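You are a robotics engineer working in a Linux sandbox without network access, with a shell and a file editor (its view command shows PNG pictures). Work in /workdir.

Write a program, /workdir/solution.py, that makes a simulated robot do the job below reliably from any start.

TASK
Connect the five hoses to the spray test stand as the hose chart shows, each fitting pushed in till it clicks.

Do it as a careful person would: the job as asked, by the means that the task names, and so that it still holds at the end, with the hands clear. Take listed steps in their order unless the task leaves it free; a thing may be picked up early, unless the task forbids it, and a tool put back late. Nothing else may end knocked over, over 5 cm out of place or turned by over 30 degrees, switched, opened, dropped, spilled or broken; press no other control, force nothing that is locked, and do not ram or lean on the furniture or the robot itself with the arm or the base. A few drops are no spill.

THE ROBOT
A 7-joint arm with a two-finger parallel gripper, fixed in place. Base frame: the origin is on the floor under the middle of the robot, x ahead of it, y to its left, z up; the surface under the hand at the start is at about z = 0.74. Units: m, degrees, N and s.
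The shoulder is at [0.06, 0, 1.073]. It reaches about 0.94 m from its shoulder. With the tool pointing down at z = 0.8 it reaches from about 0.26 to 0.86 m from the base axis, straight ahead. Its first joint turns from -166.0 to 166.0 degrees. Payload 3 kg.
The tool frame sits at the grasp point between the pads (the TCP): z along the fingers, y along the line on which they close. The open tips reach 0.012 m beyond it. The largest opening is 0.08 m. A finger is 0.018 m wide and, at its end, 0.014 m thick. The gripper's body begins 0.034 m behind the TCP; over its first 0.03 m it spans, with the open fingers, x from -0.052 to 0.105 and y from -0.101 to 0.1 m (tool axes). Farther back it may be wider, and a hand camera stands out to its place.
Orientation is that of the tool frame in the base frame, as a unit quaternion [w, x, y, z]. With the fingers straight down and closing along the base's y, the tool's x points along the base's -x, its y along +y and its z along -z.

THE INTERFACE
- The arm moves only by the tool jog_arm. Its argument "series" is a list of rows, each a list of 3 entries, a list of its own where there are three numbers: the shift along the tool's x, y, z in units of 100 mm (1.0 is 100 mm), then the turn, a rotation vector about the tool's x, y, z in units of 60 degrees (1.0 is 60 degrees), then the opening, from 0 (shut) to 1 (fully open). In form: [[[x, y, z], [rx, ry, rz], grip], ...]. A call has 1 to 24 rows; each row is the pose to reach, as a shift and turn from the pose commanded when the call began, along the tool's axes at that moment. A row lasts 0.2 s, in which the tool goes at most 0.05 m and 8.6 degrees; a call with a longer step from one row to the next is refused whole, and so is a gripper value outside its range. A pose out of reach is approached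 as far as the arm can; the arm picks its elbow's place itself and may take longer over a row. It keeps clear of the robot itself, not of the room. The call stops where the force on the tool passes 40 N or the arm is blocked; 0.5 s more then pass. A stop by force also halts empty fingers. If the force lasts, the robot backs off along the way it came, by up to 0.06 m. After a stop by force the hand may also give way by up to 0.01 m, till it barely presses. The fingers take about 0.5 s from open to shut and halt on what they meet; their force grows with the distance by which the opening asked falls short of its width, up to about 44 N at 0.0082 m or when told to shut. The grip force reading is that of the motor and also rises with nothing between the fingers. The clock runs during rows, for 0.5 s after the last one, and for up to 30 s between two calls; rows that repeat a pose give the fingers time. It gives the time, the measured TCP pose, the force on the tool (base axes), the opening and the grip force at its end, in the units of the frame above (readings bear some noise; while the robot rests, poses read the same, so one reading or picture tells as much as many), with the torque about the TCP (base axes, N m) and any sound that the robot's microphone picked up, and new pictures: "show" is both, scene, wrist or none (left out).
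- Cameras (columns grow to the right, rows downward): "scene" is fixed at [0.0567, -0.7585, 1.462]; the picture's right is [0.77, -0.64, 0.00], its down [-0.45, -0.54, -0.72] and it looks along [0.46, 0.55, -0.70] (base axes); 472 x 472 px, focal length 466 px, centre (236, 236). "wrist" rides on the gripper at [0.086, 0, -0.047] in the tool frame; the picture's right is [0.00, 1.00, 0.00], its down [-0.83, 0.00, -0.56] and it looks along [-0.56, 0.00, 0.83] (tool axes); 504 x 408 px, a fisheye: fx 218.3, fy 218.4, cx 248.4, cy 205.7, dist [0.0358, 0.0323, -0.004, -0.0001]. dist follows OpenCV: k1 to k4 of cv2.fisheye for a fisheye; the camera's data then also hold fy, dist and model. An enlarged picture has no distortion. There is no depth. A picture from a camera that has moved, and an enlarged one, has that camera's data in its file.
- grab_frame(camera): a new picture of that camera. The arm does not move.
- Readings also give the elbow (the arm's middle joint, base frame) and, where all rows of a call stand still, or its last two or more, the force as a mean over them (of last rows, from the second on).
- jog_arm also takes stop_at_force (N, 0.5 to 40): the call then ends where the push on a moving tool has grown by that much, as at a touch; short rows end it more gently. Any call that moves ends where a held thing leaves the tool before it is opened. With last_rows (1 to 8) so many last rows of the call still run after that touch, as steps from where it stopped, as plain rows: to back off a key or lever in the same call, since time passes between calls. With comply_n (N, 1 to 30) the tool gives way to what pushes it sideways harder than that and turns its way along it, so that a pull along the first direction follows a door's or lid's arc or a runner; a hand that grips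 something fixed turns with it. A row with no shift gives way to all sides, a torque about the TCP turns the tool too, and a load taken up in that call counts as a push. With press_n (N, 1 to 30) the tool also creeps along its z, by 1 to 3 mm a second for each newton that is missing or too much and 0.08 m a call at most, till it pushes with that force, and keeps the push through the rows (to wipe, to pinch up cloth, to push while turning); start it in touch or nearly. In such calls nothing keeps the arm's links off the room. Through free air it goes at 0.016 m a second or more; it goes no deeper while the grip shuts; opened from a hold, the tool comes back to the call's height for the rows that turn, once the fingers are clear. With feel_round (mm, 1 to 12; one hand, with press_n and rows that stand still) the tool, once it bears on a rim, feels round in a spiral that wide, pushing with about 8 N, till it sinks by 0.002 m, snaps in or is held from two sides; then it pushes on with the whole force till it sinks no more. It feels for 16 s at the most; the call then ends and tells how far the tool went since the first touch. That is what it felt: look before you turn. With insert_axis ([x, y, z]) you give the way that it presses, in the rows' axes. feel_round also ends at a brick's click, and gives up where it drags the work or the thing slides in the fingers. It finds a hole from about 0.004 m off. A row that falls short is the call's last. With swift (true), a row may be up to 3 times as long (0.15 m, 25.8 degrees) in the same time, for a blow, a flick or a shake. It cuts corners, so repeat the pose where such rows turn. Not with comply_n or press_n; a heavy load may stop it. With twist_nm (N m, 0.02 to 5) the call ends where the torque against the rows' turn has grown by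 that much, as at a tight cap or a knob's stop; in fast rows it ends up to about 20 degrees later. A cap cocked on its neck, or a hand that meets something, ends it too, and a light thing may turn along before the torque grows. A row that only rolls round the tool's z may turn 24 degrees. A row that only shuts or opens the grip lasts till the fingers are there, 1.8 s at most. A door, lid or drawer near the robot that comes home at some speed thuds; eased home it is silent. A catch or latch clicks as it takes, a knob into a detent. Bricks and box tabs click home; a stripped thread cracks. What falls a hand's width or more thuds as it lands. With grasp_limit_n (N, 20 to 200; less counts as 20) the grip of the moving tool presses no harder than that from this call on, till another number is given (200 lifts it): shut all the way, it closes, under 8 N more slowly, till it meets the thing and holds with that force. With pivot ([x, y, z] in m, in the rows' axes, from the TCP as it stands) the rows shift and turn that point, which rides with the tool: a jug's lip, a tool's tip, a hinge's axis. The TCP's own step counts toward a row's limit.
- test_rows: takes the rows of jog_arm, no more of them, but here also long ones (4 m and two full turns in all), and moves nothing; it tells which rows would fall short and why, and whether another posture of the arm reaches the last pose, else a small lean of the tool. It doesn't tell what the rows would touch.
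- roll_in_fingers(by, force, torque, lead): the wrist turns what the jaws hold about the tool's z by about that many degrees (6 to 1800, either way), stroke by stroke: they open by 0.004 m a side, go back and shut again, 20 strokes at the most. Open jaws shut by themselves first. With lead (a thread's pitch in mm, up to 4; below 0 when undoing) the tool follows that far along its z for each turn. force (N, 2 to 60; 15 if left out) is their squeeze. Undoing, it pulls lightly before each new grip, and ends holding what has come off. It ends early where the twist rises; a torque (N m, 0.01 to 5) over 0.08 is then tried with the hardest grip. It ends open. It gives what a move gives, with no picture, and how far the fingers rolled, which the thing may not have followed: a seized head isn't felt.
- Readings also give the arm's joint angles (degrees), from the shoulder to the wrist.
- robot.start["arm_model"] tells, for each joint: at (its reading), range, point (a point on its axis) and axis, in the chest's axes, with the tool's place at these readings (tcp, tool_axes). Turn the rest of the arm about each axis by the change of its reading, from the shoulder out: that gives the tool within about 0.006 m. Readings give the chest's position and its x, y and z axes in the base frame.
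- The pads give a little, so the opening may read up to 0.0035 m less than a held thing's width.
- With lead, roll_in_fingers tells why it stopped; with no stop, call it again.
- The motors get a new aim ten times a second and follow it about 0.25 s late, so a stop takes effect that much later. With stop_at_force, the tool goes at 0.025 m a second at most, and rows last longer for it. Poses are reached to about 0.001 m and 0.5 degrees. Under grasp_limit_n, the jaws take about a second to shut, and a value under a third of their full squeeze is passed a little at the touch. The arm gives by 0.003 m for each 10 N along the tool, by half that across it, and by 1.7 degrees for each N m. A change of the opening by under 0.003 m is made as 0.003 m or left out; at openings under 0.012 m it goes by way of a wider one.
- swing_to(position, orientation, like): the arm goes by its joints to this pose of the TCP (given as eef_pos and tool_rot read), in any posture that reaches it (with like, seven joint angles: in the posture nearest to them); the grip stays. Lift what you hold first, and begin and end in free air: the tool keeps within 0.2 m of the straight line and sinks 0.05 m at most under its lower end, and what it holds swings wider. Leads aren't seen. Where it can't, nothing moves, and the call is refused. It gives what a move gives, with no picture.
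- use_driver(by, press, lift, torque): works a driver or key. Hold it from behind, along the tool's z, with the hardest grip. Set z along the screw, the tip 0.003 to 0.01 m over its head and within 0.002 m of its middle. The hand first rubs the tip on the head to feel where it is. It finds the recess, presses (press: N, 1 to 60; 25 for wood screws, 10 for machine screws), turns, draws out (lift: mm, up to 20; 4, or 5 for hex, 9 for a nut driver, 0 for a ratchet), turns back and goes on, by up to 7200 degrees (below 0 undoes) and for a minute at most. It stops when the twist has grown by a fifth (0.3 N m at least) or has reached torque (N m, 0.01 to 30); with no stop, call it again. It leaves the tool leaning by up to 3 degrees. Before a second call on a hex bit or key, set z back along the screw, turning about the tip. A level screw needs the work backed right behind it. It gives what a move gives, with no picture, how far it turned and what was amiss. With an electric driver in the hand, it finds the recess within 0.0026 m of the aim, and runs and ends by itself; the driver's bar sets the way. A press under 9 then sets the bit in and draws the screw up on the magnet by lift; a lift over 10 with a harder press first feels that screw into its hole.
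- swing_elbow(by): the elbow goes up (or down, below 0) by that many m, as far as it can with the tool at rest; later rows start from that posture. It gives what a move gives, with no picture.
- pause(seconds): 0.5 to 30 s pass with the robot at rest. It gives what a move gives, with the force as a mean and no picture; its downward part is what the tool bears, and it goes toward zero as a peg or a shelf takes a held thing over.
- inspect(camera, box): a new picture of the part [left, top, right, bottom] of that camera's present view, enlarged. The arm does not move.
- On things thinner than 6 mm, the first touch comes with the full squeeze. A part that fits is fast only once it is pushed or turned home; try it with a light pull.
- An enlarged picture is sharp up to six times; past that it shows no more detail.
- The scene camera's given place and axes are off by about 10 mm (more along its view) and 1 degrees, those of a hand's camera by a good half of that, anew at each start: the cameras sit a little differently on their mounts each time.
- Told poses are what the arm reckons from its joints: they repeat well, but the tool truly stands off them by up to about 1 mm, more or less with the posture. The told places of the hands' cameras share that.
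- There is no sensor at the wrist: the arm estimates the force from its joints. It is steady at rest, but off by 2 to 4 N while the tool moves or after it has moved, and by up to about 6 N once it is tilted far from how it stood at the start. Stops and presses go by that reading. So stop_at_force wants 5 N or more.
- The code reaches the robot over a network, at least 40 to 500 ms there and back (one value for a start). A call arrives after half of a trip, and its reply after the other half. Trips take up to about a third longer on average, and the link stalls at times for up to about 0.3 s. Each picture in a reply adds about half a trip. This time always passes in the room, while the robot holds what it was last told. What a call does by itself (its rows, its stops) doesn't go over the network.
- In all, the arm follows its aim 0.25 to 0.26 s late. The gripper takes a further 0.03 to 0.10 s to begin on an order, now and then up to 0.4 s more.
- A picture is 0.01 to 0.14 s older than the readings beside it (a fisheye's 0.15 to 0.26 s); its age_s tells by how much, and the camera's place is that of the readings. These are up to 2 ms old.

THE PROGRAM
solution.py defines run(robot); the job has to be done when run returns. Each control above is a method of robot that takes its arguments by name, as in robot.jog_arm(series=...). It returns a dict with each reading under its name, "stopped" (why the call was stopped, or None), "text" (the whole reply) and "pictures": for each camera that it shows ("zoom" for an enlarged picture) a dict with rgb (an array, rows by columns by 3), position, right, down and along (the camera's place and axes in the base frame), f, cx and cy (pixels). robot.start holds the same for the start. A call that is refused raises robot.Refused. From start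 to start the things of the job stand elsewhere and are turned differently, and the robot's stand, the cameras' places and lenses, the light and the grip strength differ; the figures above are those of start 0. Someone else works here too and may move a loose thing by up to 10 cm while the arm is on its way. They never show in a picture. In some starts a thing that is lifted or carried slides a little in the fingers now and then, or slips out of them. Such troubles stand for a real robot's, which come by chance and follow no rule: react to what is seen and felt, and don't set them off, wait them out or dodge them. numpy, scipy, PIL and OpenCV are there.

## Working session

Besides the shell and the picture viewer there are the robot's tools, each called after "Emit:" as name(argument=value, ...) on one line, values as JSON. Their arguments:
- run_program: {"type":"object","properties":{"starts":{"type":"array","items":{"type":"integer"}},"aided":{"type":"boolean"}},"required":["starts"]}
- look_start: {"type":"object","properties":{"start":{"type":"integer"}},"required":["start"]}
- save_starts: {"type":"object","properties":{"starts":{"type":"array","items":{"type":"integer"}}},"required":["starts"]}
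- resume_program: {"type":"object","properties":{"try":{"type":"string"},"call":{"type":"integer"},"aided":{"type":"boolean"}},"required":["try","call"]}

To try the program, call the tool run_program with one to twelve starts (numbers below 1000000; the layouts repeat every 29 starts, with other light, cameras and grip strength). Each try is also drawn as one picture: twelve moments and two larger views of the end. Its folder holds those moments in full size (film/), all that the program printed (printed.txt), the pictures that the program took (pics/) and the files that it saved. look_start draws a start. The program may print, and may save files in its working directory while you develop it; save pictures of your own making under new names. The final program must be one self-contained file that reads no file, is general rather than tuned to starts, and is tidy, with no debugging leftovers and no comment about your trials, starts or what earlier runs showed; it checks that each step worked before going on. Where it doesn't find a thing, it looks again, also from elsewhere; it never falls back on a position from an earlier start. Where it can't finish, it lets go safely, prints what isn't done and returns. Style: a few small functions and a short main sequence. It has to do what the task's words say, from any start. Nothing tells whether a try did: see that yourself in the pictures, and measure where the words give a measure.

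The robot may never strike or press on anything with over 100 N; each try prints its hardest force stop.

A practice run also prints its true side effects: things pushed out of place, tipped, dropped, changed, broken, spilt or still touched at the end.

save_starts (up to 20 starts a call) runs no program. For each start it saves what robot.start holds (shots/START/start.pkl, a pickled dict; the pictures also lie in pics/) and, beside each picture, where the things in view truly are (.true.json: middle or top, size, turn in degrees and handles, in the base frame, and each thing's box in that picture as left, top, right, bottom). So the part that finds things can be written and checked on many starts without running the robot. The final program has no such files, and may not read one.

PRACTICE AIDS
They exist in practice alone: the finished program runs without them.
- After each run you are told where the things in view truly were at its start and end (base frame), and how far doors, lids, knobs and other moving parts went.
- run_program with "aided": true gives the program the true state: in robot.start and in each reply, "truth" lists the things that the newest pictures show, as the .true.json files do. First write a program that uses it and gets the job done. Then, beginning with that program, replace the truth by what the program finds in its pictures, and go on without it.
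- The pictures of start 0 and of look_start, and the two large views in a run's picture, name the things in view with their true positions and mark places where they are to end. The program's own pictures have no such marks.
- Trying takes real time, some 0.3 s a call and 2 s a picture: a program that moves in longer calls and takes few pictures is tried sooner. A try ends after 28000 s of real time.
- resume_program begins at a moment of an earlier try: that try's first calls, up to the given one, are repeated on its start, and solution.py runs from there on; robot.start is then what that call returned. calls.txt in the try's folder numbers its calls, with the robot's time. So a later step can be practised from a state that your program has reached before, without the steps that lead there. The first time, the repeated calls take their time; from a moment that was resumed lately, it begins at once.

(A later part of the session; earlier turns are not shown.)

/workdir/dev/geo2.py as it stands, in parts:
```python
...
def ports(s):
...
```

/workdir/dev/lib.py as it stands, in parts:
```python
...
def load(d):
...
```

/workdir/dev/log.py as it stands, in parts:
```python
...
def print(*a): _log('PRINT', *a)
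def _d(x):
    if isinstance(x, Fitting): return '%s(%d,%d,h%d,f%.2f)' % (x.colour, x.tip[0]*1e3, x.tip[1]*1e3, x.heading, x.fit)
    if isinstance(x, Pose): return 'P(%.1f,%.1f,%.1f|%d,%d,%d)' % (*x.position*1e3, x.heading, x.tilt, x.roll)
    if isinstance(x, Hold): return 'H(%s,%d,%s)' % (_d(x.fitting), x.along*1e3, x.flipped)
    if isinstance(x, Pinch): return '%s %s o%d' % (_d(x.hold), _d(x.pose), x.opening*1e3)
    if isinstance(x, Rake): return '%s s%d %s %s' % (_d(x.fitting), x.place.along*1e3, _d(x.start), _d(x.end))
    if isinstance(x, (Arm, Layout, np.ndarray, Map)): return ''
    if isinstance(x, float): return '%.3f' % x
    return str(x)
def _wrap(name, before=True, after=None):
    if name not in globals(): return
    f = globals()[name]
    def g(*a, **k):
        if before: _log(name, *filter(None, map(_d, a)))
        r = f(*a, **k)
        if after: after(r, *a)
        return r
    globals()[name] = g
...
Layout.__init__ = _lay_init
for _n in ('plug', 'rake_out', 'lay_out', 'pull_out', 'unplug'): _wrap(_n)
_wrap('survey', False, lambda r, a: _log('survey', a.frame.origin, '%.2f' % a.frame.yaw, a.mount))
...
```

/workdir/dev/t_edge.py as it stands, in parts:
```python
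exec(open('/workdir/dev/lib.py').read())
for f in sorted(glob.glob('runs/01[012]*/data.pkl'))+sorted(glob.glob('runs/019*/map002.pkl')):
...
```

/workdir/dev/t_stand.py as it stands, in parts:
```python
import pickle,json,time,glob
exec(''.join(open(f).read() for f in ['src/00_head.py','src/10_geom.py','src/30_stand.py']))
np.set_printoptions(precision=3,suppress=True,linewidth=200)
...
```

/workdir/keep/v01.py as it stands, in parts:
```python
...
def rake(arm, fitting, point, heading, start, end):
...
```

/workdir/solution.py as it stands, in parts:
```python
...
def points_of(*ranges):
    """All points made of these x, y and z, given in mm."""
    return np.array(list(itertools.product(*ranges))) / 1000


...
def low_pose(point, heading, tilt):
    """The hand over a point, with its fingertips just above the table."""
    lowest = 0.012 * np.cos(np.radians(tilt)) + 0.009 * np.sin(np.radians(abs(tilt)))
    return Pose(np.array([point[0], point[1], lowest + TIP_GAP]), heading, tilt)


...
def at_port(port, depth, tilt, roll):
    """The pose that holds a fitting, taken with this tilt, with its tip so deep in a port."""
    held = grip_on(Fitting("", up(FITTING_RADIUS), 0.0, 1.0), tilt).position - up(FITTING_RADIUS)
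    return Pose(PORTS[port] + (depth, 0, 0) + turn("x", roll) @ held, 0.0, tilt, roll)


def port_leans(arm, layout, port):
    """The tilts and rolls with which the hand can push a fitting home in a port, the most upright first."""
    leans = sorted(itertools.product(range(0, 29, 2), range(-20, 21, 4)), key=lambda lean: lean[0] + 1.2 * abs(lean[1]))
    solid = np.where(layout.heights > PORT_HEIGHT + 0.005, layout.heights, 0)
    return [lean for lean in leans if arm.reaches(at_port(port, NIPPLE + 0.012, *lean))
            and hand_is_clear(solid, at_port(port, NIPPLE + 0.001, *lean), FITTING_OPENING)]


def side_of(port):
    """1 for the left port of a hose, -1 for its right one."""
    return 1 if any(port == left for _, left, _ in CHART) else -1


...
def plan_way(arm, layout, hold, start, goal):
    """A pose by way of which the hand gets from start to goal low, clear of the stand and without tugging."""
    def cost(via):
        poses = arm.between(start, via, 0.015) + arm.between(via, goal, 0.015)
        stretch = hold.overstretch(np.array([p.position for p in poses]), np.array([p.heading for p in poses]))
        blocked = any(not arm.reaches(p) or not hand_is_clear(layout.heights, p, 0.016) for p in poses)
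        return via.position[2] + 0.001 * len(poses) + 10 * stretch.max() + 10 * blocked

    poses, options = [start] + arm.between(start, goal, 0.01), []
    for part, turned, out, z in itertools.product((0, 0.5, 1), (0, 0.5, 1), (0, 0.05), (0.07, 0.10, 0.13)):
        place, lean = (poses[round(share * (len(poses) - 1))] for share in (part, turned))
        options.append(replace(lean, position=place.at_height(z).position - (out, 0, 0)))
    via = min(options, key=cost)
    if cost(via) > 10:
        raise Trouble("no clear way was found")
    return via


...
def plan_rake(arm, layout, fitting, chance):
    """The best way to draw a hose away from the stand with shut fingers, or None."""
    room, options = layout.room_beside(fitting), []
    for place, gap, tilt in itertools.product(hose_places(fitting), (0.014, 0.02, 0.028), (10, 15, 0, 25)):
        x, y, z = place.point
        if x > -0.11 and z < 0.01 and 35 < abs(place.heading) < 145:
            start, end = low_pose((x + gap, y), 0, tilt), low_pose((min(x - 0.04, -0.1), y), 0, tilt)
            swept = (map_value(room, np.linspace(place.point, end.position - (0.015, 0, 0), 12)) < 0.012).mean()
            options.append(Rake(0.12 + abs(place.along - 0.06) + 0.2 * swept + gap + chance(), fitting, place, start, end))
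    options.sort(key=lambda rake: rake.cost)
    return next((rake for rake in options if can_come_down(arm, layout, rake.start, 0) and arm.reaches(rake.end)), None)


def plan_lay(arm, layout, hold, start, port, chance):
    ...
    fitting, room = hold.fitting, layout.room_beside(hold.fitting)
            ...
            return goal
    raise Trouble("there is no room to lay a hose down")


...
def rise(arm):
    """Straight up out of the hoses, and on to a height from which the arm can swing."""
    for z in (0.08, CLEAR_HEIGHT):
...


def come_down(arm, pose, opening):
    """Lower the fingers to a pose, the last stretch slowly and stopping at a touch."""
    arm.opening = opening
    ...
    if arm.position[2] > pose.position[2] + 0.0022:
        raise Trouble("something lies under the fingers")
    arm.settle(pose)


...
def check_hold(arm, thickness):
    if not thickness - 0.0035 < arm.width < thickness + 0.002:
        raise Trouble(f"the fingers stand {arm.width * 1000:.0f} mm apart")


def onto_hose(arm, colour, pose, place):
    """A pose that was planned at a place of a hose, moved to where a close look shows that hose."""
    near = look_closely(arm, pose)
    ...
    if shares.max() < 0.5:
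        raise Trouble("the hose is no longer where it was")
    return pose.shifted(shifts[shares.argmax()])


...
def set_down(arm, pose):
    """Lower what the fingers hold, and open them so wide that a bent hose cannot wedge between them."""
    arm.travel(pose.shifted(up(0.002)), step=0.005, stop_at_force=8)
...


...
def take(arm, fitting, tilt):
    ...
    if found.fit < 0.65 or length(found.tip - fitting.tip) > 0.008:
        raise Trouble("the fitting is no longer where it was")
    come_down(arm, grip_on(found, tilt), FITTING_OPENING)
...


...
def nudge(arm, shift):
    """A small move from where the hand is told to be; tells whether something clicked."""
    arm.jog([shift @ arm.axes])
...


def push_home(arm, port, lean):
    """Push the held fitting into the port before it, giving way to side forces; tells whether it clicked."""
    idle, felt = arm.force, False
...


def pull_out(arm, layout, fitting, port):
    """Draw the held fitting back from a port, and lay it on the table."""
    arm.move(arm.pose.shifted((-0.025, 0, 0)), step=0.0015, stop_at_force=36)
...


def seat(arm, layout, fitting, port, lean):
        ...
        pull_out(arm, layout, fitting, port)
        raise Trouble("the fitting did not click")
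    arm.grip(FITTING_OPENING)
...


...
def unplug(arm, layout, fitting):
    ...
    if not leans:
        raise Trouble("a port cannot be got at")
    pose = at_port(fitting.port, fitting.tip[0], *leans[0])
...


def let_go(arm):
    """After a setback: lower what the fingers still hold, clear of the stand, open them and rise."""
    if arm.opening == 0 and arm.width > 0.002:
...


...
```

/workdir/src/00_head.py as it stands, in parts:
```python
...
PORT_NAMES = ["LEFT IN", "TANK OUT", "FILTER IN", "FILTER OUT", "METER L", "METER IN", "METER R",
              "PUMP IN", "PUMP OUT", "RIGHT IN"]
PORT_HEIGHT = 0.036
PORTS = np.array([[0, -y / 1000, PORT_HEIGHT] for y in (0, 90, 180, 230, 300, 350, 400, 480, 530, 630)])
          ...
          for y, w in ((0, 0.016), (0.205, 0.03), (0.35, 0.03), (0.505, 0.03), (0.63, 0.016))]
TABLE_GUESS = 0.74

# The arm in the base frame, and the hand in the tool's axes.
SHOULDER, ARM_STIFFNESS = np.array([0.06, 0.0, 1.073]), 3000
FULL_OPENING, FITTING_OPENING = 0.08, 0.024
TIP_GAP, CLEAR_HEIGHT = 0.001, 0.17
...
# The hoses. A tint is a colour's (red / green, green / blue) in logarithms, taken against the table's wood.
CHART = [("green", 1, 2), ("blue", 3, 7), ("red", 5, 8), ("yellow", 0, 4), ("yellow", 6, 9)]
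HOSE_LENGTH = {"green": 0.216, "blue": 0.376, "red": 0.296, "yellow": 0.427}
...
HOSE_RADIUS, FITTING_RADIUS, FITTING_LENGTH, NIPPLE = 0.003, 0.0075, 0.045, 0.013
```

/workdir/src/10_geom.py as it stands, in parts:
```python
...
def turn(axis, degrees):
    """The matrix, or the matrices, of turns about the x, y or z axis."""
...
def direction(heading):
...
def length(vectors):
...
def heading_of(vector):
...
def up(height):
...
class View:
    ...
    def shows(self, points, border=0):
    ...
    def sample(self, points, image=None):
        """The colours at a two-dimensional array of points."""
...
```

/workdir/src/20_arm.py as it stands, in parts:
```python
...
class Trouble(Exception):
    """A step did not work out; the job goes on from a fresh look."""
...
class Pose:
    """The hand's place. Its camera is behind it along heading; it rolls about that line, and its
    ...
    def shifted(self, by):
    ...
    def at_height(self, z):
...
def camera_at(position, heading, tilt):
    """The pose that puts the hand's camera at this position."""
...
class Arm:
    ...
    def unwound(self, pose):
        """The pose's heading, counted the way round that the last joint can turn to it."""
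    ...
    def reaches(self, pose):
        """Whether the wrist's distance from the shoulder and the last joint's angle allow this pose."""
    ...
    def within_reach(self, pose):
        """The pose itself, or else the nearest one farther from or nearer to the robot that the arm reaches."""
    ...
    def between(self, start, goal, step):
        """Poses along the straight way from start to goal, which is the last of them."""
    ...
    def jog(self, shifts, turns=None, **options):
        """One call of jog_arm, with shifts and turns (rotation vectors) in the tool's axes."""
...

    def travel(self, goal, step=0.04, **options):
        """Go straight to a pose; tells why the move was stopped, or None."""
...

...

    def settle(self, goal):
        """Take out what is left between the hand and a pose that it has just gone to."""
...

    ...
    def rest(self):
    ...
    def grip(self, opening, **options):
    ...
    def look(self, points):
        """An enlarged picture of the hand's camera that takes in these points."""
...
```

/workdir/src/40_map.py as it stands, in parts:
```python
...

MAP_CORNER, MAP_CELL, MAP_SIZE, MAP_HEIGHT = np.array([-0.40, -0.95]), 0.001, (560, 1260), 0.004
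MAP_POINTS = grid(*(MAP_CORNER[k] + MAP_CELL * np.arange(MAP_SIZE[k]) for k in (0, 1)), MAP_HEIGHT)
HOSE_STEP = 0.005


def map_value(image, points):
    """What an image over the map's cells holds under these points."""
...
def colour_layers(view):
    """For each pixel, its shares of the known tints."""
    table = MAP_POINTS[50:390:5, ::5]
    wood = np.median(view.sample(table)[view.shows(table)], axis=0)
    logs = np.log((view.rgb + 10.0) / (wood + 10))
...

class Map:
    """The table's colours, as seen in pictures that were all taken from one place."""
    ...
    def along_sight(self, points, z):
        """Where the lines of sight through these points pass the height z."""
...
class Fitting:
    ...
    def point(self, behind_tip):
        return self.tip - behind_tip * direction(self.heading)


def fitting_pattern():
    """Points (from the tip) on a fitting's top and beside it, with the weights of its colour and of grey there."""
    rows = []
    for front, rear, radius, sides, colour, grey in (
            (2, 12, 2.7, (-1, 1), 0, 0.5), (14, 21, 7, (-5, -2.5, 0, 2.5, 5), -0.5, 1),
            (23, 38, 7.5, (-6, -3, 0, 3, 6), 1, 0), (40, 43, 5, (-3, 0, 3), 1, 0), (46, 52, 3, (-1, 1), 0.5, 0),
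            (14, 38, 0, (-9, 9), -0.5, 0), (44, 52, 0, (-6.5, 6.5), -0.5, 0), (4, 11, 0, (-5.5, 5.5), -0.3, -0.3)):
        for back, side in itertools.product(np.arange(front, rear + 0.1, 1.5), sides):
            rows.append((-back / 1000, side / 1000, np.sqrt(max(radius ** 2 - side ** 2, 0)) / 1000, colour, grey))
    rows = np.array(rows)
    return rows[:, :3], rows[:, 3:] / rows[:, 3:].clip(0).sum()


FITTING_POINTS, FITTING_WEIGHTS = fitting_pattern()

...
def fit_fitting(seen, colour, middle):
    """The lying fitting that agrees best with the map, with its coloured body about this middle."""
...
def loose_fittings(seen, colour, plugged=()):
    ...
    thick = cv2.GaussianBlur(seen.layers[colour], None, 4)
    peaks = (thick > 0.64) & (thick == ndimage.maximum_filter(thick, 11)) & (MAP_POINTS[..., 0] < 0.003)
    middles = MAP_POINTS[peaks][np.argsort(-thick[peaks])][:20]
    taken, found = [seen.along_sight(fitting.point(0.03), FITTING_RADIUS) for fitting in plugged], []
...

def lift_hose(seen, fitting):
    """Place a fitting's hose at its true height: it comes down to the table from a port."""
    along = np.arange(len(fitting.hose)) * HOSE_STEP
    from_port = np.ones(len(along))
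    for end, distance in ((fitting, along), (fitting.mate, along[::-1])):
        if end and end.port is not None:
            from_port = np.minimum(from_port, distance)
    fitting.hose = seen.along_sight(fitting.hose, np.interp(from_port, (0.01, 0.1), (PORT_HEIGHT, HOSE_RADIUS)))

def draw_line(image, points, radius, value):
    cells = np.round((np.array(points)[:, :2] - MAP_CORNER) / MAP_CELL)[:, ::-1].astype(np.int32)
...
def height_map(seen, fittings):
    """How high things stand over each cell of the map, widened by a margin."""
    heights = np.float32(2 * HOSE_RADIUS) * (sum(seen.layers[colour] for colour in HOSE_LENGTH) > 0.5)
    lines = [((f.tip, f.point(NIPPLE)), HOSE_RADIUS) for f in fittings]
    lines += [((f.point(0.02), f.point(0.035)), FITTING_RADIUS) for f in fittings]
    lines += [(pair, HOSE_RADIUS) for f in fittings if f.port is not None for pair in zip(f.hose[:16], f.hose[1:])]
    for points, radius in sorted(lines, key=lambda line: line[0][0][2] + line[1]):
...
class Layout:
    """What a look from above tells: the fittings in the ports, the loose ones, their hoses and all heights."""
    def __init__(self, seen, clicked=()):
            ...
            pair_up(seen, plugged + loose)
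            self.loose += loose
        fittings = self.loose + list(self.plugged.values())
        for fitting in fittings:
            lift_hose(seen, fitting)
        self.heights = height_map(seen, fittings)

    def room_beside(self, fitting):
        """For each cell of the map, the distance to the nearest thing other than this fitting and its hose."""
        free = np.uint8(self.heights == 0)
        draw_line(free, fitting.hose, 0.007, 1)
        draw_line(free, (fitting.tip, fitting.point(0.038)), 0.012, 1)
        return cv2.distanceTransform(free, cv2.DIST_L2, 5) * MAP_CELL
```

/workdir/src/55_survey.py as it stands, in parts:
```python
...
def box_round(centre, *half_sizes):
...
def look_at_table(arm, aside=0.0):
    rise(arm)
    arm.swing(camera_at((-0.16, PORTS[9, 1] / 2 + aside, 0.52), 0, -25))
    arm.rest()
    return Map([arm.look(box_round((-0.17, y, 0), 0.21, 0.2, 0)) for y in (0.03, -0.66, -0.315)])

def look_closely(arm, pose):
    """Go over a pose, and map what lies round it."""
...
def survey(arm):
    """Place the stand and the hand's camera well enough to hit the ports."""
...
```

```bash
cd /workdir && mkdir -p keep/src_v02 && cp src/*.py keep/src_v02/ && python - <<'EOF'
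import re
def sub(path, old, new):
    s=open(path).read(); assert s.count(old)==1,(path,old,s.count(old)); open(path,'w').write(s.replace(old,new))

sub('src/00_head.py','''CHART = [("green", 1, 2), ("blue", 3, 7), ("red", 5, 8), ("yellow", 0, 4), ("yellow", 6, 9)]''',
 '''CHART = [("yellow", 6, 9), ("red", 5, 8), ("blue", 3, 7), ("green", 1, 2), ("yellow", 0, 4)]''')
sub('src/00_head.py','TABLE_GUESS = 0.74\n','TABLE_GUESS, TABLE_FRONT, TABLE_LEFT = 0.74, -0.358, 0.385\n')

sub('src/20_arm.py',s:=open('src/20_arm.py').read().split('    def travel')[1].split('    def settle')[0],'''(self, *goals, step=0.04, **options):
        """Go by straight lines through these poses; tells why the move was stopped, or None."""
        poses = [pose for start, goal in zip((self.pose, *goals), goals) for pose in self.between(start, goal, step)]
        for first in range(0, len(poses), 24):
            position, axes, rows = self.position, self.axes, poses[first:first + 24]
            stopped = self.jog([(p.position - position) @ axes for p in rows],
                               [Rotation.from_matrix(axes.T @ p.axes).as_rotvec(degrees=True) for p in rows], **options)
            if stopped:
                return stopped

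    def move(self, *goals, **options):
        stopped = self.travel(*goals, **options)
        if stopped:
            raise Trouble(stopped)

''')

sub('src/40_map.py','np.array([-0.40, -0.95]), 0.001, (560, 1260), 0.004','np.array([-0.40, -0.95]), 0.001, (600, 1380), 0.004')
sub('src/40_map.py','HOSE_STEP = 0.005\n','BESIDE_STAND = (MAP_POINTS[..., 0] < 0.003) | (MAP_POINTS[..., 1] > 0.075)\nHOSE_STEP = 0.005\n')
sub('src/40_map.py','''    table = MAP_POINTS[50:390:5, ::5]
    wood = np.median(view.sample(table)[view.shows(table)], axis=0)''','''    table = MAP_POINTS[50::5, :-50:5]
    wood = np.median(view.sample(table)[view.shows(table) & BESIDE_STAND[50::5, :-50:5]], axis=0)''')
sub('src/40_map.py','& (MAP_POINTS[..., 0] < 0.003)\n','& BESIDE_STAND\n')
sub('src/40_map.py',open('src/40_map.py').read().split('def lift_hose')[1].split('def draw_line')[0],'''(seen, fitting):
    """Place a fitting's hose at its true height: it is so stiff that the ports hold it up."""
    ends = [PORT_HEIGHT if end and end.port is not None else HOSE_RADIUS for end in (fitting, fitting.mate)]
    fitting.hose = seen.along_sight(fitting.hose, np.interp(np.linspace(0, 1, len(fitting.hose)), (0.15, 0.85), ends))


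''')
sub('src/40_map.py','zip(f.hose[:16], f.hose[1:])','zip(f.hose, f.hose[1:])')
sub('src/40_map.py','''    heights = np.float32(2 * HOSE_RADIUS) * (sum(seen.layers[colour] for colour in HOSE_LENGTH) > 0.5)
''','''    heights = np.float32(2 * HOSE_RADIUS) * (BESIDE_STAND & (sum(seen.layers[name] for name in HOSE_LENGTH) > 0.5))
''')
sub('src/40_map.py','''        self.heights = height_map(seen, fittings)
''','''        self.seen, self.heights = seen, height_map(seen, fittings)
''')
sub('src/40_map.py','''        draw_line(free, (fitting.tip, fitting.point(0.038)), 0.012, 1)
''','''        for end in filter(None, (fitting, fitting.mate)):
            draw_line(free, (end.tip, end.point(0.038)), 0.012, 1)
''')
sub('src/40_map.py','other than this fitting and its hose."""',"other than this fitting's hose.\"\"\"")
sub('src/40_map.py','''        return self.tip - behind_tip * direction(self.heading)
''','''        return self.tip - behind_tip * direction(self.heading)

    @property
    def whole_length(self):
        return HOSE_LENGTH[self.colour] + 2 * FITTING_LENGTH

    @property
    def tethered(self):
        return bool(self.mate) and self.mate.port is not None

    @property
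    def far_end(self):
        """The mate; where none was seen, a stand-in at the hose's end that is only good for pulling it out."""
        heading = heading_of(self.hose[-1] - self.hose[-4])
        return self.mate or Fitting(self.colour, self.hose[-1] + FITTING_LENGTH * direction(heading), heading, 0.0,
                                    mate=self, hose=self.hose[::-1])
''')
sub('src/55_survey.py','''    arm.swing(camera_at((-0.16, PORTS[9, 1] / 2 + aside, 0.52), 0, -25))
    arm.rest()
    return Map([arm.look(box_round((-0.17, y, 0), 0.21, 0.2, 0)) for y in (0.03, -0.66, -0.315)])''',
'''    arm.swing(camera_at((-0.16, -0.25 + aside, 0.52), 0, -25))
    arm.rest()
    return Map([arm.look(box_round((x, y, 0), x + 0.38, half_width, 0))
                for x, y, half_width in ((-0.11, 0.16, 0.24), (-0.17, -0.64, 0.22), (-0.17, -0.25, 0.2))])''')
EOF
cat > src/50_plan.py <<'EOF'


# ---------------------------------------------------------------- planning grips and ways

def points_of(*ranges):
    """All points made of these x, y and z, given in mm."""
    return np.array(list(itertools.product(*ranges))) / 1000


FINGER = np.vstack([points_of(np.linspace(-9, 9, 5), np.linspace(0, 14, 4), [12]),
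                    points_of([-9, 0, 9], [0, 8, 16], [4]), points_of([-9, 9], [0, 10, 20], [-10, -22])])
HAND = np.vstack([points_of([-20, 0, 20], np.linspace(-101, 101, 25), [-34]),
                  points_of([-32, 32], np.linspace(-101, 101, 15), [-50, -75]),
                  points_of([-52], [-16, 0, 16], [-43, -85]), points_of([75, 86, 97, 107], range(-21, 22, 7), [-47])])
BODY = 0.031


def hand_is_clear(heights, pose, opening):
    finger = FINGER + (0, opening / 2, 0)
    points = pose.position + np.vstack([finger, finger * (1, -1, 1), HAND]) @ pose.axes.T
    return (points[:, 2] > map_value(heights, points)).all()


def low_pose(point, heading, tilt):
    """The hand over a point, with its fingertips just above the table."""
    lowest = 0.012 * np.cos(np.radians(tilt)) + 0.009 * np.sin(np.radians(abs(tilt)))
    return Pose(np.array([point[0], point[1], lowest + TIP_GAP]), heading, tilt)


def can_come_down(arm, layout, pose, opening):
    return arm.reaches(pose) and arm.reaches(pose.shifted(up(0.04))) and hand_is_clear(layout.heights, pose, opening)


def hose_place(fitting, behind):
    """The point so far behind a fitting's tip, and the heading toward the tip there."""
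    if behind < FITTING_LENGTH:
        return fitting.point(behind), fitting.heading
    index = np.clip(round((behind - FITTING_LENGTH) / HOSE_STEP), 2, len(fitting.hose) - 3)
    return fitting.hose[index], heading_of(fitting.hose[index - 2] - fitting.hose[index + 2])


@dataclass
class Hold:
    """A grip on a fitting or on its hose, so far behind the tip. If flipped, the hand's camera is on the tip's side."""
    fitting: Fitting
    behind: float = BODY
    tilt: float = 0.0
    flipped: bool = False
    skew: float = 0.0

    @property
    def on_fitting(self):
        return self.behind < FITTING_LENGTH

    @property
    def thickness(self):
        return 2 * (FITTING_RADIUS if self.on_fitting else HOSE_RADIUS)

    @property
    def opening(self):
        skew = np.radians(abs(self.skew))
        return (self.thickness + 0.009) / np.cos(skew) + 0.018 * np.tan(skew)

    @property
    def pose(self):
        point, heading = hose_place(self.fitting, self.behind)
        return low_pose(point, heading + self.skew + 180 * self.flipped, self.tilt)

    def laid_at(self, tip, heading):
        """The hand's pose when the held end lies straight on the table, with this tip and heading."""
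        return low_pose(tip - self.behind * direction(heading), heading + 180 * self.flipped, self.tilt)

    def overstretch(self, pose):
        """By how much the hose is too short to reach from its plugged end to the hand."""
        if not self.fitting.tethered:
            return 0.0
        span = pose.position - 0.03 * direction(pose.heading + 180 * self.flipped) - self.fitting.mate.point(0.065)
        return max(length(span) + 0.1 + self.behind - self.fitting.whole_length, 0.0)


def body_hold(fitting, tilt):
    """The hold for plugging a fitting in; leaning fingers take it farther back."""
    return Hold(fitting, BODY + 0.00016 * tilt, tilt)


def at_port(port, depth, tilt, roll):
    """The pose that holds a fitting, taken with this tilt, with its tip so deep in a port."""
    held = body_hold(None, tilt).laid_at(np.zeros(3), 0).position - up(FITTING_RADIUS)
    return Pose(PORTS[port] + (depth, 0, 0) + turn("x", roll) @ held, 0.0, tilt, roll)


def port_leans(arm, layout, port):
    """The tilts and rolls with which the hand can push a fitting home in a port, the most upright first."""
    leans = sorted(itertools.product(range(0, 29, 2), range(-20, 21, 4)), key=lambda lean: lean[0] + 1.2 * abs(lean[1]))
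    solid = np.where(layout.heights > PORT_HEIGHT + 0.005, layout.heights, 0)
    return [lean for lean in leans if arm.reaches(at_port(port, NIPPLE + 0.012, *lean))
            and hand_is_clear(solid, at_port(port, NIPPLE + 0.001, *lean), FITTING_OPENING)]


def side_of(port):
    """1 for the left port of a hose, -1 for its right one."""
    return 1 if any(port == left for _, left, _ in CHART) else -1


def plan_plug(arm, layout, fitting, port):
    """The tilt and roll with which a fitting can be taken from where it lies to a port, or None.

    A hose that is plugged in at its other end has to bend into a plain bow on the way, with no curl.
    """
    for tilt, roll in port_leans(arm, layout, port) if fitting.fit > 0.65 else ():
        pose = body_hold(fitting, tilt).pose
        curls = fitting.tethered and side_of(port) * arm.unwound(pose) < -90
        if not curls and can_come_down(arm, layout, pose, FITTING_OPENING):
            return tilt, roll


def plan_way(arm, layout, hold, start, goal):
    """A pose by way of which the hand gets from start to goal low, clear of the stand and without tugging."""
    def cost(via):
        poses = arm.between(start, via, 0.015) + arm.between(via, goal, 0.015)
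        blocked = any(not arm.reaches(p) or not hand_is_clear(layout.heights, p, 0.016) for p in poses)
        return via.position[2] + 0.001 * len(poses) + 10 * max(map(hold.overstretch, poses)) + 10 * blocked

    poses, options = [start] + arm.between(start, goal, 0.01), []
    for part, turned, out, z in itertools.product((0, 0.5, 1), (0, 0.5, 1), (0, 0.05), (0.07, 0.10, 0.13)):
        place, lean = (poses[round(share * (len(poses) - 1))] for share in (part, turned))
        options.append(replace(lean, position=place.at_height(z).position - (out, 0, 0)))
    via = min(options, key=cost)
    if cost(via) > 10:
        raise Trouble("no clear way was found")
    return via


def free_holds(arm, layout, fitting, chance):
    """The holds on a hose's half at this fitting for which the hand has room, with their costs, the best first."""
    options = []
    behinds = [BODY] * (fitting.fit > 0.65) + list(np.arange(0.06, fitting.whole_length / 2 + 0.005, 0.01))
    for behind, tilt, flipped, skew in itertools.product(behinds, (0, 10, -10), (False, True), (0, -15, 15, -30, 30)):
        hold = Hold(fitting, behind, tilt, flipped, skew)
        if not (hold.on_fitting and skew) and not (flipped and 0 < hose_place(fitting, behind)[1] < 135):
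            options.append((behind + 0.00008 * skew ** 2 + 0.004 * abs(tilt) + 0.02 * flipped + chance(), hold))
    options.sort(key=lambda option: option[0])
    return (option for option in options if can_come_down(arm, layout, option[1].pose, option[1].opening))


def parking_lanes(layout, fitting):
    """Straight lanes for a loose hose outside the work area, as (cost, tip, heading), the best first.

    The long hoses go along the table's front edge, the others to the left of the stand.
    """
    size, room, lanes = fitting.whole_length, layout.room_beside(fitting), []
    if size > 0.5:
        options = [(x - TABLE_FRONT + abs(y + 0.65) / 4, (x, y, 0), -90)
                   for x, y, _ in points_of(range(-305, -240, 10), range(-750, -500, 25), [0])]
    else:
        options = [(TABLE_LEFT - y + 0.003 * heading, (TABLE_FRONT + 0.04, y, 0) + size * direction(heading), heading)
                   for y, heading in itertools.product(np.arange(-0.05, 0.33, 0.02), (0, 15, 30))]
    for cost, tip, heading in options:
        rooms = map_value(room, tip - np.arange(0, size, 0.01)[:, None] * direction(heading))
        if tip[1] < TABLE_LEFT - 0.05:
            lanes.append((0.2 * cost + 4 * (0.055 - rooms[:6]).clip(0).max() + 4 * (0.05 - rooms).clip(0).mean(),
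                          np.array(tip), heading))
    return sorted(lanes, key=lambda lane: lane[0])


def resting_places(layout, fitting):
    """Places for a half plugged hose's loose end where it stays put, as (cost, tip, heading), the best first."""
    room, side, places = layout.room_beside(fitting), -side_of(fitting.mate.port), []
    for swing, share in itertools.product(range(-20, 81, 5), (0.76, 0.82, 0.88)):
        tip = PORTS[fitting.mate.port] * (1, 1, 0) + share * fitting.whole_length * direction(side * (180 - swing))
        heading = side * (180 - swing * (3.6 - 2.5 * share))
        body = tip - BODY * direction(heading)
        if TABLE_FRONT + 0.05 < body[0] < -0.11:
            places.append((0.3 * abs(body[0] + 0.16) + 6 * max(0.045 - map_value(room, body), 0)
                           + 2 * max(0.03 - length(tip - fitting.tip), 0), tip, heading))
    return sorted(places, key=lambda place: place[0])


Shift = namedtuple("Shift", "cost hold goal")
Rake = namedtuple("Rake", "cost hold start end")


def plan_shift(arm, layout, fitting, chance):
    """The best way to take a hose by this end and lay it where it is out of the way and easy to grip, or None."""
    places = (resting_places if fitting.tethered else parking_lanes)(layout, fitting)
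    places = sorted(((cost + chance(), *place) for cost, *place in places), key=lambda place: place[0])
    covered = 1 - layout.seen.share(fitting.colour, fitting.hose).min()
    for (cost, hold), (place_cost, tip, heading) in itertools.product(
            itertools.islice(free_holds(arm, layout, fitting, chance), 12), places):
        goal = hold.laid_at(tip, heading)
        regrip = body_hold(None, 0).laid_at(tip, heading)
        if (abs(arm.unwound(goal) - arm.unwound(hold.pose)) < 225 and arm.reaches(regrip)
                and can_come_down(arm, layout, goal.shifted(up(0.01)), 0.016)):
            return Shift(cost + place_cost + 0.2 * covered, hold, goal)


def plan_rake(arm, layout, fitting, chance):
    """The best way to draw a hose away from the stand with shut fingers, or None."""
    room, options = layout.room_beside(fitting), []
    for behind, gap, tilt in itertools.product(
            np.arange(0.06, fitting.whole_length / 2 + 0.005, 0.01), (0.015, 0.021, 0.029), (10, 15, 0, 25)):
        point, heading = hose_place(fitting, behind)
        if point[0] > -0.11 and point[2] < 0.01 and 35 < abs(heading) < 145:
            start, end = low_pose(point + (gap, 0, 0), 0, tilt), low_pose((-0.115, point[1]), 0, tilt)
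            swept = (map_value(room, np.linspace(point, end.position - (0.035, 0, 0), 12)) < 0.012).mean()
            options.append(Rake(behind + 0.4 * swept + gap + chance(), Hold(fitting, behind), start, end))
    options.sort(key=lambda rake: rake.cost)
    return next((rake for rake in options if can_come_down(arm, layout, rake.start, 0) and arm.reaches(rake.end)), None)
EOF
cat > src/60_act.py <<'EOF'


# ---------------------------------------------------------------- handling hoses

def rise(arm):
    """Straight up out of the hoses, and on to a height from which the arm can swing."""
    for z in (0.08, CLEAR_HEIGHT):
        if arm.position[2] < z - 0.005:
            arm.move(arm.within_reach(arm.pose.at_height(z)))


def come_down(arm, pose, opening):
    """Lower the fingers to a pose, the last stretch slowly and stopping at a touch."""
    arm.opening = opening
    arm.move(pose.shifted(up(0.04)))
    arm.move(pose.shifted(up(0.017)), step=0.012)
    arm.travel(pose, step=0.0025, stop_at_force=6)
    if arm.position[2] > pose.position[2] + 0.0022:
        raise Trouble("something lies under the fingers")
    arm.settle(pose)


def close_on(arm, hold):
    arm.grip(0.0, grasp_limit_n=200 if hold.on_fitting else 25)
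    check_hold(arm, hold)


def check_hold(arm, hold):
    if not hold.thickness - 0.0035 < arm.width < hold.thickness + 0.002:
        raise Trouble(f"the fingers stand {arm.width * 1000:.0f} mm apart")


def onto_hose(arm, hold, pose):
    """A pose that was planned at a place of a hose, moved to where a close look shows that hose."""
    near, (point, heading) = look_closely(arm, pose), hose_place(hold.fitting, hold.behind)
    shifts = np.arange(-0.007, 0.0071, 0.0005)[:, None] * direction(heading + 90)
    patch = points_of((-6, -3, 0, 3, 6), np.linspace(-3, 3, 7), [0]) @ turn("z", heading).T
    shares = near.share(hold.fitting.colour, point + shifts[:, None] + patch).mean(1) - 10 * length(shifts)
    if shares.max() < 0.5:
        raise Trouble("the hose is no longer where it was")
    return pose.shifted(shifts[shares.argmax()])


def onto_fitting(arm, hold):
    """The pose of a hold on a fitting, after a close look at that fitting."""
    found = fit_fitting(look_closely(arm, hold.pose), hold.fitting.colour, hold.fitting.point(0.032))
    if found.fit < 0.65 or length(found.tip - hold.fitting.tip) > 0.008:
        raise Trouble("the fitting is no longer where it was")
    return replace(hold, fitting=found).pose


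def take(arm, hold):
    come_down(arm, onto_fitting(arm, hold) if hold.on_fitting else onto_hose(arm, hold, hold.pose), hold.opening)
    close_on(arm, hold)
    arm.move(arm.pose.shifted(up(0.03)), step=0.02, stop_at_force=14)


def carry(arm, layout, hold, goal):
    """Take what the fingers hold to goal by a low way, stopping if the hose catches or pulls taut."""
    arm.move(plan_way(arm, layout, hold, arm.pose, goal), goal, step=0.02, stop_at_force=14)
    check_hold(arm, hold)


def peeling_arc(hold, pose, slack):
    """Poses from this one up and back along the hose, till all of it hangs in the air."""
    tail, back = hold.fitting.whole_length - hold.behind, -direction(pose.heading + 180 * hold.flipped)
    droop = max(1.14 * tail - 0.17, 0.45 * tail)
    arc = [pose.shifted(slack * z * z / tail * back).at_height(max(z, pose.position[2])) for z in np.linspace(0, droop, 5)]
    return arc + [arc[-1].shifted(up(0.06))]


def carry_hanging(arm, hold, goal):
    """Peel a loose hose off the table, carry it over the others and draw it out straight behind goal."""
    for arc in (peeling_arc(hold, arm.pose, 0.5)[1:], peeling_arc(hold, goal, 1.0)[::-1]):
        poses = [pose for start, end in zip((arm.pose, *arc), arc) for pose in arm.between(start, end, 0.025)]
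        arm.move(*map(arm.within_reach, poses))
        check_hold(arm, hold)


def set_down(arm, pose):
    """Lower what the fingers hold, and open them so wide that a bent hose cannot wedge between them."""
    arm.travel(pose.shifted(up(0.002)), step=0.005, stop_at_force=8)
    arm.grip(0.04)


def lay_down(arm, layout, hold, goal):
    if hold.fitting.tethered:
        carry(arm, layout, hold, goal.shifted(up(0.035)))
    else:
        carry_hanging(arm, hold, goal.shifted(up(0.02)))
    set_down(arm, goal)


def rake_out(arm, rake):
    come_down(arm, onto_hose(arm, rake.hold, rake.start), 0.0)
    arm.move(rake.end, step=0.005, stop_at_force=12)
    arm.move(arm.pose.shifted((0.004, 0, 0.015)))


def shift_hose(arm, layout, shift):
    take(arm, shift.hold)
    lay_down(arm, layout, shift.hold, shift.goal)


def depth_in(arm, port, lean):
    return arm.position[0] - at_port(port, 0.0, *lean).position[0]


def nudge(arm, shift):
    """A small move from where the hand is told to be; tells whether something clicked."""
    arm.jog([shift @ arm.axes])
    return "snap" in str(arm.reading.get("heard"))


def push_home(arm, port, lean):
    """Push the held fitting into the port before it, giving way to side forces; tells whether it clicked."""
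    idle, felt = arm.force, False
    arm.travel(at_port(port, 0.005, *lean), step=0.002, stop_at_force=9)
    clicked = "snap" in str(arm.reading.get("heard"))
    for _ in range(24):
        force = arm.force - idle
        if clicked or -force[0] > 33 or arm.width < FITTING_RADIUS:
            break
        if -force[0] > 12 and depth_in(arm, port, lean) < 0.0045 and not felt:
            nudge(arm, force * (1, 0, 0) / ARM_STIFFNESS)
            arm.jog(np.zeros((4, 3)), press_n=9, feel_round=6, insert_axis=arm.axes[0].tolist())
            felt, clicked = True, "snap" in str(arm.reading.get("heard"))
        else:
            clicked = nudge(arm, np.r_[0.0015 if -force[0] < 24 else 0.001, np.clip(force[1:] / 8000, -0.0008, 0.0008)])
    if clicked:
        nudge(arm, np.array([0.001, 0, 0]))
    nudge(arm, np.array([min(arm.force[0] - idle[0] + 2, 0) / ARM_STIFFNESS, 0, 0]))
    return clicked


def pull_out(arm, layout, hold):
    """Draw the held fitting back from a port, and lay it on the table."""
    arm.move(arm.pose.shifted((-0.025, 0, 0)), step=0.0015, stop_at_force=36)
    check_hold(arm, hold)
    arm.move(arm.pose.shifted(up(0.03)), step=0.02, stop_at_force=14)
    for _, tip, heading in (resting_places if hold.fitting.tethered else parking_lanes)(layout, hold.fitting):
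        if can_come_down(arm, layout, hold.laid_at(tip, heading).shifted(up(0.01)), 0.016):
            return lay_down(arm, layout, hold, hold.laid_at(tip, heading))
    raise Trouble("there is no room to lay a hose down")


def plug(arm, layout, fitting, port, lean):
    """Push a fitting home. A hose's first end comes from the left, so that the other end is left lying there."""
    hold, before = body_hold(fitting, lean[0]), at_port(port, -0.01, *lean)
    take(arm, hold)
    if not fitting.tethered:
        carry_hanging(arm, hold, Pose(PORTS[port] + (-0.13, 0.04, 0.045), -85, lean[0]))
    carry(arm, layout, hold, before.shifted(up(0.032)))
    arm.move(before, step=0.005, stop_at_force=10)
    arm.settle(before)
    check_hold(arm, hold)
    if not push_home(arm, port, lean):
        check_hold(arm, hold)
        pull_out(arm, layout, hold)
        raise Trouble("the fitting did not click")
    arm.grip(FITTING_OPENING)
    arm.move(arm.pose.shifted((-0.006, 0, 0.035)), step=0.015)


def unplug(arm, layout, fitting):
    leans = port_leans(arm, layout, fitting.port)
    if not leans:
        raise Trouble("a port cannot be got at")
    hold, pose = body_hold(fitting, leans[0][0]), at_port(fitting.port, fitting.tip[0], *leans[0])
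    arm.swing(arm.within_reach(pose.shifted((-0.04, 0, 0)).at_height(CLEAR_HEIGHT)))
    come_down(arm, pose, FITTING_OPENING)
    close_on(arm, hold)
    pull_out(arm, layout, hold)


def let_go(arm):
    """After a setback: lower what the fingers still hold, clear of the stand, open them and rise."""
    if arm.opening == 0 and arm.width > 0.002:
        back = arm.pose.shifted((min(-0.06 - arm.position[0], 0), 0, 0))
        arm.travel(back, step=0.005, stop_at_force=10)
        set_down(arm, low_pose(arm.position, back.heading, back.tilt))
    elif arm.opening == 0:
        arm.grip(FITTING_OPENING)
    rise(arm)
EOF
cat > src/70_main.py <<'EOF'


# ---------------------------------------------------------------- the job

RANDOM = np.random.default_rng(0)


def misplaced(layout, clicked):
    """A fitting that sticks in a port but is not home or does not belong there, or None."""
    for colour, *ports in CHART[::-1]:
        for port, partner in (ports, ports[::-1]):
            fitting = layout.plugged.get(port)
            if not fitting:
                continue
            wrong_mate = fitting.mate and (fitting.mate.port not in (partner, None) or (
                fitting.mate.port is None and partner in layout.plugged and layout.plugged[partner].colour == colour))
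            if fitting.colour != colour or wrong_mate or port not in clicked or fitting.tip[0] < NIPPLE - 0.0032:
                return fitting


def in_the_way(fitting, left_port):
    """Whether a loose hose reaches into the area that is needed for plugging in at this port."""
    points = np.vstack([fitting.hose, fitting.tip, fitting.far_end.tip])
    return ((points[:, 0] > -0.215) & (points[:, 1] < PORTS[left_port, 1] + 0.25)).any()


def rearrange(arm, layout, ends, chance):
    """Shift a hose by one of these ends, or else rake one out from the stand; tells whether either could be done."""
    shifts = [shift for end in ends if (shift := plan_shift(arm, layout, end, chance))]
    rakes = [] if shifts else [rake for end in ends if (rake := plan_rake(arm, layout, end, chance))]
    if shifts:
        shift_hose(arm, layout, min(shifts, key=lambda shift: shift.cost))
    elif rakes:
        rake_out(arm, min(rakes, key=lambda rake: rake.cost))
    return bool(shifts or rakes)


def next_step(arm, layout, hose, setbacks):
    """Clear the way for a hose of the chart, or plug one of its ends in and tell the port."""
    def chance():
        return RANDOM.uniform(0, 0.002 + 0.03 * setbacks)

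    colour, left, right = hose
    loose = [end for fitting in layout.loose if not fitting.tethered for end in {fitting, fitting.far_end}]
    loose = list(dict.fromkeys(loose))
    blocking = [end for end in loose if in_the_way(end, left)]
    if left in layout.plugged or right in layout.plugged:
        port, ends = (left, [layout.plugged[right].far_end]) if right in layout.plugged else (right, [layout.plugged[left].far_end])
    else:
        port, ends = right, [end for end in blocking if end.colour == colour] or [end for end in loose if end.colour == colour]
        ends.sort(key=lambda end: (-round(end.hose[:, 0].mean(), 2), end.tip[1]))
    alone = any(all(other is end or other.mate is end or other is end.mate for other in blocking) for end in ends)
    if not alone and setbacks % 6 < 4 and rearrange(arm, layout, blocking, chance):
        return None
    for end in ends if setbacks % 6 != 3 else ():
        lean = plan_plug(arm, layout, end, port)
        if lean:
            plug(arm, layout, end, port, lean)
            return port
    if not (rearrange(arm, layout, ends, chance) or rearrange(arm, layout, loose, chance)):
        raise Trouble(f"the {colour} hose cannot be got at")


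def connect_hoses(arm, clicked):
    """Look and take one step, over and over, till a look shows every port filled as the chart asks."""
    setbacks = idle_steps = 0
    for _ in range(120):
        try:
            layout = Layout(look_at_table(arm, aside=(0, 0.05, -0.05)[setbacks // 2 % 3]), clicked)
            clicked &= set(layout.plugged)
            wrong, to_do = misplaced(layout, clicked), [hose for hose in CHART if not clicked.issuperset(hose[1:])]
            if wrong:
                clicked.discard(wrong.port)
                unplug(arm, layout, wrong)
            elif not to_do or idle_steps > 30:
                return
            elif (port := next_step(arm, layout, to_do[0], setbacks + max(idle_steps - 12, 0))) is not None:
                clicked.add(port)
                idle_steps = -1
            setbacks = 0
        except Trouble as trouble:
            print("Setback:", trouble)
            recover(arm)
            setbacks += 1
        idle_steps += 1


def recover(arm):
    for _ in range(2):
        try:
            return let_go(arm)
        except Trouble:
            arm.grip(max(arm.opening, FITTING_OPENING))


def run(robot):
    arm, clicked = Arm(robot), set()
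    for _ in range(3):
        try:
            survey(arm)
            connect_hoses(arm, clicked)
            break
        except Trouble as trouble:
            print("Setback:", trouble)
    recover(arm)
    missing = [name for port, name in enumerate(PORT_NAMES) if port not in clicked]
    print("Not connected: " + ", ".join(missing) if missing else "All five hoses are connected.")
EOF
python - <<'EOF'
s=open('/workdir/dev/log.py').read()
a=s.index("    if isinstance(x, Hold)"); b=s.index("    if isinstance(x, (Arm")
s=s[:a]+'''    if isinstance(x, Hold): return '%s s%d t%d%s k%d' % (_d(x.fitting), x.behind*1e3, x.tilt, 'F' * x.flipped, x.skew)
    if isinstance(x, Shift): return '%s c%.2f -> %s' % (_d(x.hold), x.cost, _d(x.goal))
    if isinstance(x, Rake): return '%s %s %s' % (_d(x.hold), _d(x.start), _d(x.end))
'''+s[b:]
s=s.replace("('plug', 'rake_out', 'lay_out', 'pull_out', 'unplug')","('plug', 'rake_out', 'shift_hose', 'pull_out', 'unplug')")
open('/workdir/dev/log.py','w').write(s)
EOF
cat > dev/t_plan.py <<'EOF'
exec(open('/workdir/dev/lib.py').read())
L=open('/workdir/dev/log.py').read(); exec(L[L.index('def _d(x)'):L.index('def _wrap')])
def shift_hose(arm,layout,s): print('   shift',_d(s))
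def rake_out(arm,r): print('   rake',_d(r))
def plug(arm,layout,e,p,l): print('   plug',_d(e),p,l)
for f in sys.argv[1:]:
    d=pickle.load(open(f,'rb')); arm,seen,im=load(d); t=time.time(); lay=Layout(seen); t1=time.time()
    print(f,len(lay.loose),list(lay.plugged),[ (p,port_leans(arm,lay,p)[:1]) for p in (0,1,2,3,8,9)])
    t2=time.time()
    todo=[h for h in CHART if not set(lay.plugged).issuperset(h[1:])]
    try: next_step(arm,lay,todo[0],0)
    except Trouble as e: print('   ',e)
    print('   %.1f %.1f s'%(t1-t,time.time()-t2))
EOF
python dev/t_plan.py runs/01[012]*/data.pkl 2>&1 | cut -c1-200
```

```text
runs/010_start1/data.pkl 10 [] [(0, [(10, 0)]), (1, [(28, 0)]), (2, [(10, 0)]), (3, [(10, 0)]), (8, [(0, 0)]), (9, [(0, 0)])]
Traceback (most recent call last):
  File "/workdir/dev/t_plan.py", line 11, in <module>
    try: next_step(arm,lay,todo[0],0)
         ~~~~~~~~~^^^^^^^^^^^^^^^^^^^
  File "<string>", line 1122, in next_step
  File "<string>", line 1098, in rearrange
  File "<string>", line 789, in plan_shift
  File "<string>", line 737, in free_holds
TypeError: can't multiply sequence by non-int of type 'numpy.bool'
```

```bash
cd /workdir && cat > dev/ed.py <<'EOF'
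def sub(path, old, new):
    path='/workdir/'+path
    s=open(path).read(); assert s.count(old)==1,(path,old,s.count(old)); open(path,'w').write(s.replace(old,new))
def between(path,a,b):
    s=open('/workdir/'+path).read(); i=s.index(a); return s[i:s.index(b,i)]
EOF
python - <<'EOF'
exec(open('/workdir/dev/ed.py').read())
sub('src/50_plan.py','[BODY] * (fitting.fit > 0.65)','[BODY] * bool(fitting.fit > 0.65)')
sub('src/40_map.py',between('src/40_map.py','''
    @property
    def far_end''','\n\ndef fitting_pattern'),'')
sub('src/40_map.py','return bool(self.mate) and self.mate.port is not None','return self.mate.port is not None')
sub('src/40_map.py','''def lift_hose(''','''def unseen_mate(fitting):
    """A stand-in for the fitting at a hose's other end, which is only good for pulling that end out."""
    heading = heading_of(fitting.hose[-1] - fitting.hose[-4])
    fitting.mate = Fitting(fitting.colour, fitting.hose[-1] + FITTING_LENGTH * direction(heading), heading, 0.0,
                           mate=fitting, hose=fitting.hose[::-1])
    return fitting.mate


def lift_hose(''')
sub('src/40_map.py','if end and end.port is not None else','if end.port is not None else')
sub('src/40_map.py','self.loose += loose\n','self.loose += loose + [unseen_mate(fitting) for fitting in plugged + loose if not fitting.mate]\n')
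sub('src/40_map.py','for end in filter(None, (fitting, fitting.mate)):','for end in (fitting, fitting.mate):')
sub('src/70_main.py','''            wrong_mate = fitting.mate and (fitting.mate.port not in (partner, None) or (
                fitting.mate.port is None and partner in layout.plugged and layout.plugged[partner].colour == colour))
''','''            other = layout.plugged.get(partner)
            wrong_mate = fitting.mate is not other and (fitting.tethered or (other and other.colour == colour))
''')
sub('src/70_main.py','fitting.far_end.tip','fitting.mate.tip')
sub('src/70_main.py',between('src/70_main.py','    loose = [end for fitting','    if not alone'),'''    loose = [end for end in layout.loose if not end.tethered]
    blocking = [end for end in loose if in_the_way(end, left)]
    port = left if right in layout.plugged else right
    ends = ([layout.plugged[begun].mate for begun in (left, right) if begun in layout.plugged]
            or [end for end in blocking if end.colour == colour] or [end for end in loose if end.colour == colour])
    ends.sort(key=lambda end: (-round((end.tip + end.mate.tip)[0], 3), end.tip[1]))
    alone = any(set(blocking) <= {end, end.mate} for end in ends)
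''')
EOF
python dev/t_plan.py runs/01[012]*/data.pkl 2>&1 | cut -c1-200
```

```text
runs/010_start1/data.pkl 10 [] [(0, [(10, 0)]), (1, [(28, 0)]), (2, [(10, 0)]), (3, [(10, 0)]), (8, [(0, 0)]), (9, [(0, 0)])]
   shift yellow(-226,-619,h-91,f0.86) s31 t0 k0 c0.05 -> P(-305.0,-619.0,13.0|-90,0,0)
   0.9 0.2 s
runs/010_start8/data.pkl 10 [] [(0, [(10, 0)]), (1, [(28, 0)]), (2, [(10, 0)]), (3, [(10, 0)]), (8, [(6, 0)]), (9, [(28, -8)])]
   shift green(-180,-358,h-136,f0.93) s31 t0 k0 c0.05 -> P(-43.0,310.0,13.0|0,0,0)
   0.9 0.3 s
runs/011_start10/data.pkl 10 [] [(0, [(10, 0)]), (1, [(28, 0)]), (2, [(10, 0)]), (3, [(10, 0)]), (8, [(2, 0)]), (9, [(20, -20)])]
   shift yellow(-259,-125,h102,f0.90) s31 t0 k0 c0.04 -> P(-305.0,-619.0,13.0|-90,0,0)
   0.9 0.2 s
runs/011_start11/data.pkl 10 [] [(0, [(10, 0)]), (1, [(28, 0)]), (2, [(10, 0)]), (3, [(10, 0)]), (8, [(0, 0)]), (9, [(0, 0)])]
   shift yellow(-147,-720,h-85,f0.87) s31 t0 k0 c0.05 -> P(-305.0,-619.0,13.0|-90,0,0)
   0.9 0.3 s
runs/011_start16/data.pkl 10 [] [(0, [(10, 0)]), (1, [(28, 0)]), (2, [(10, 0)]), (3, [(10, 0)]), (8, [(0, 0)]), (9, [(10, -8)])]
   shift yellow(-126,-19,h79,f0.89) s31 t0 k0 c0.05 -> P(-305.0,-619.0,13.0|-90,0,0)
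   0.9 0.4 s
runs/011_start20/data.pkl 10 [] [(0, [(10, 0)]), (1, [(28, 0)]), (2, [(10, 0)]), (3, [(10, 0)]), (8, [(0, 0)]), (9, [(16, 0)])]
   shift yellow(-248,-204,h99,f0.89) s31 t0 k0 c0.05 -> P(-305.0,-619.0,13.0|-90,0,0)
   0.9 0.4 s
runs/011_start24/data.pkl 10 [] [(0, [(10, 0)]), (1, [(28, 0)]), (2, [(10, 0)]), (3, [(10, 0)]), (8, [(0, 0)]), (9, [(2, 0)])]
   shift yellow(-159,-632,h-79,f0.87) s31 t0 k0 c0.05 -> P(-305.0,-619.0,13.0|-90,0,0)
   0.9 0.2 s
runs/011_start29/data.pkl 10 [] [(0, [(10, 0)]), (1, [(28, 0)]), (2, [(10, 0)]), (3, [(10, 0)]), (8, [(0, 0)]), (9, [(0, 0)])]
   shift yellow(-162,-53,h79,f0.88) s31 t0 k0 c0.08 -> P(-305.0,-719.0,13.0|-90,0,0)
   0.9 0.3 s
runs/012_start12/data.pkl 10 [] [(0, [(10, 0)]), (1, [(28, 0)]), (2, [(10, 0)]), (3, [(10, 0)]), (8, [(0, 0)]), (9, [(10, -8)])]
   shift yellow(-154,-573,h-85,f0.86) s31 t0 k0 c0.05 -> P(-305.0,-644.0,13.0|-90,0,0)
   0.9 0.2 s
runs/012_start13/data.pkl 10 [] [(0, [(10, 0)]), (1, [(28, 0)]), (2, [(10, 0)]), (3, [(10, 0)]), (8, [(0, 0)]), (9, [(0, 0)])]
   shift yellow(-115,-555,h-91,f0.86) s31 t0 k0 c0.04 -> P(-305.0,-619.0,13.0|-90,0,0)
   0.9 0.3 s
runs/012_start14/data.pkl 10 [] [(0, [(10, 0)]), (1, [(28, 0)]), (2, [(10, 0)]), (3, [(10, 0)]), (8, [(0, 0)]), (9, [(2, 0)])]
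   shift red(-145,-701,h-95,f0.91) s31 t0 k0 c0.05 -> P(37.0,310.0,13.0|0,0,0)
   0.9 0.2 s
runs/012_start15/data.pkl 10 [] [(0, [(10, 0)]), (1, [(28, 0)]), (2, [(10, 0)]), (3, [(10, 0)]), (8, [(0, 0)]), (9, [(0, 0)])]
   shift yellow(-170,-586,h-92,f0.88) s31 t0 k0 c0.05 -> P(-305.0,-619.0,13.0|-90,0,0)
   0.9 0.3 s
runs/012_start2/data.pkl 10 [] [(0, [(10, 0)]), (1, [(28, 0)]), (2, [(10, 0)]), (3, [(10, 0)]), (8, [(0, 0)]), (9, [(0, 0)])]
   shift green(-67,92,h94,f0.91) s31 t0 k0 c0.05 -> P(-43.0,310.0,13.0|0,0,0)
   0.9 0.3 s
runs/012_start3/data.pkl 10 [] [(0, [(10, 0)]), (1, [(28, 0)]), (2, [(10, 0)]), (3, [(10, 0)]), (8, [(0, 0)]), (9, [(0, 0)])]
   shift yellow(-137,-677,h-76,f0.84) s31 t0 k0 c0.04 -> P(-305.0,-619.0,13.0|-90,0,0)
   0.9 0.2 s
runs/012_start7/data.pkl 10 [] [(0, [(10, 0)]), (1, [(28, 0)]), (2, [(10, 0)]), (3, [(10, 0)]), (8, [(0, 0)]), (9, [(0, 0)])]
   shift green(-219,-220,h-144,f0.94) s31 t-10F k0 c0.11 -> P(-43.0,310.0,14.4|180,-10,0)
   0.9 0.3 s
runs/012_start9/data.pkl 10 [] [(0, [(10, 0)]), (1, [(28, 0)]), (2, [(10, 0)]), (3, [(10, 0)]), (8, [(0, 0)]), (9, [(0, 0)])]
   shift red(-130,-725,h-98,f0.89) s31 t0 k0 c0.05 -> P(37.0,310.0,13.0|0,0,0)
   0.9 0.2 s
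```

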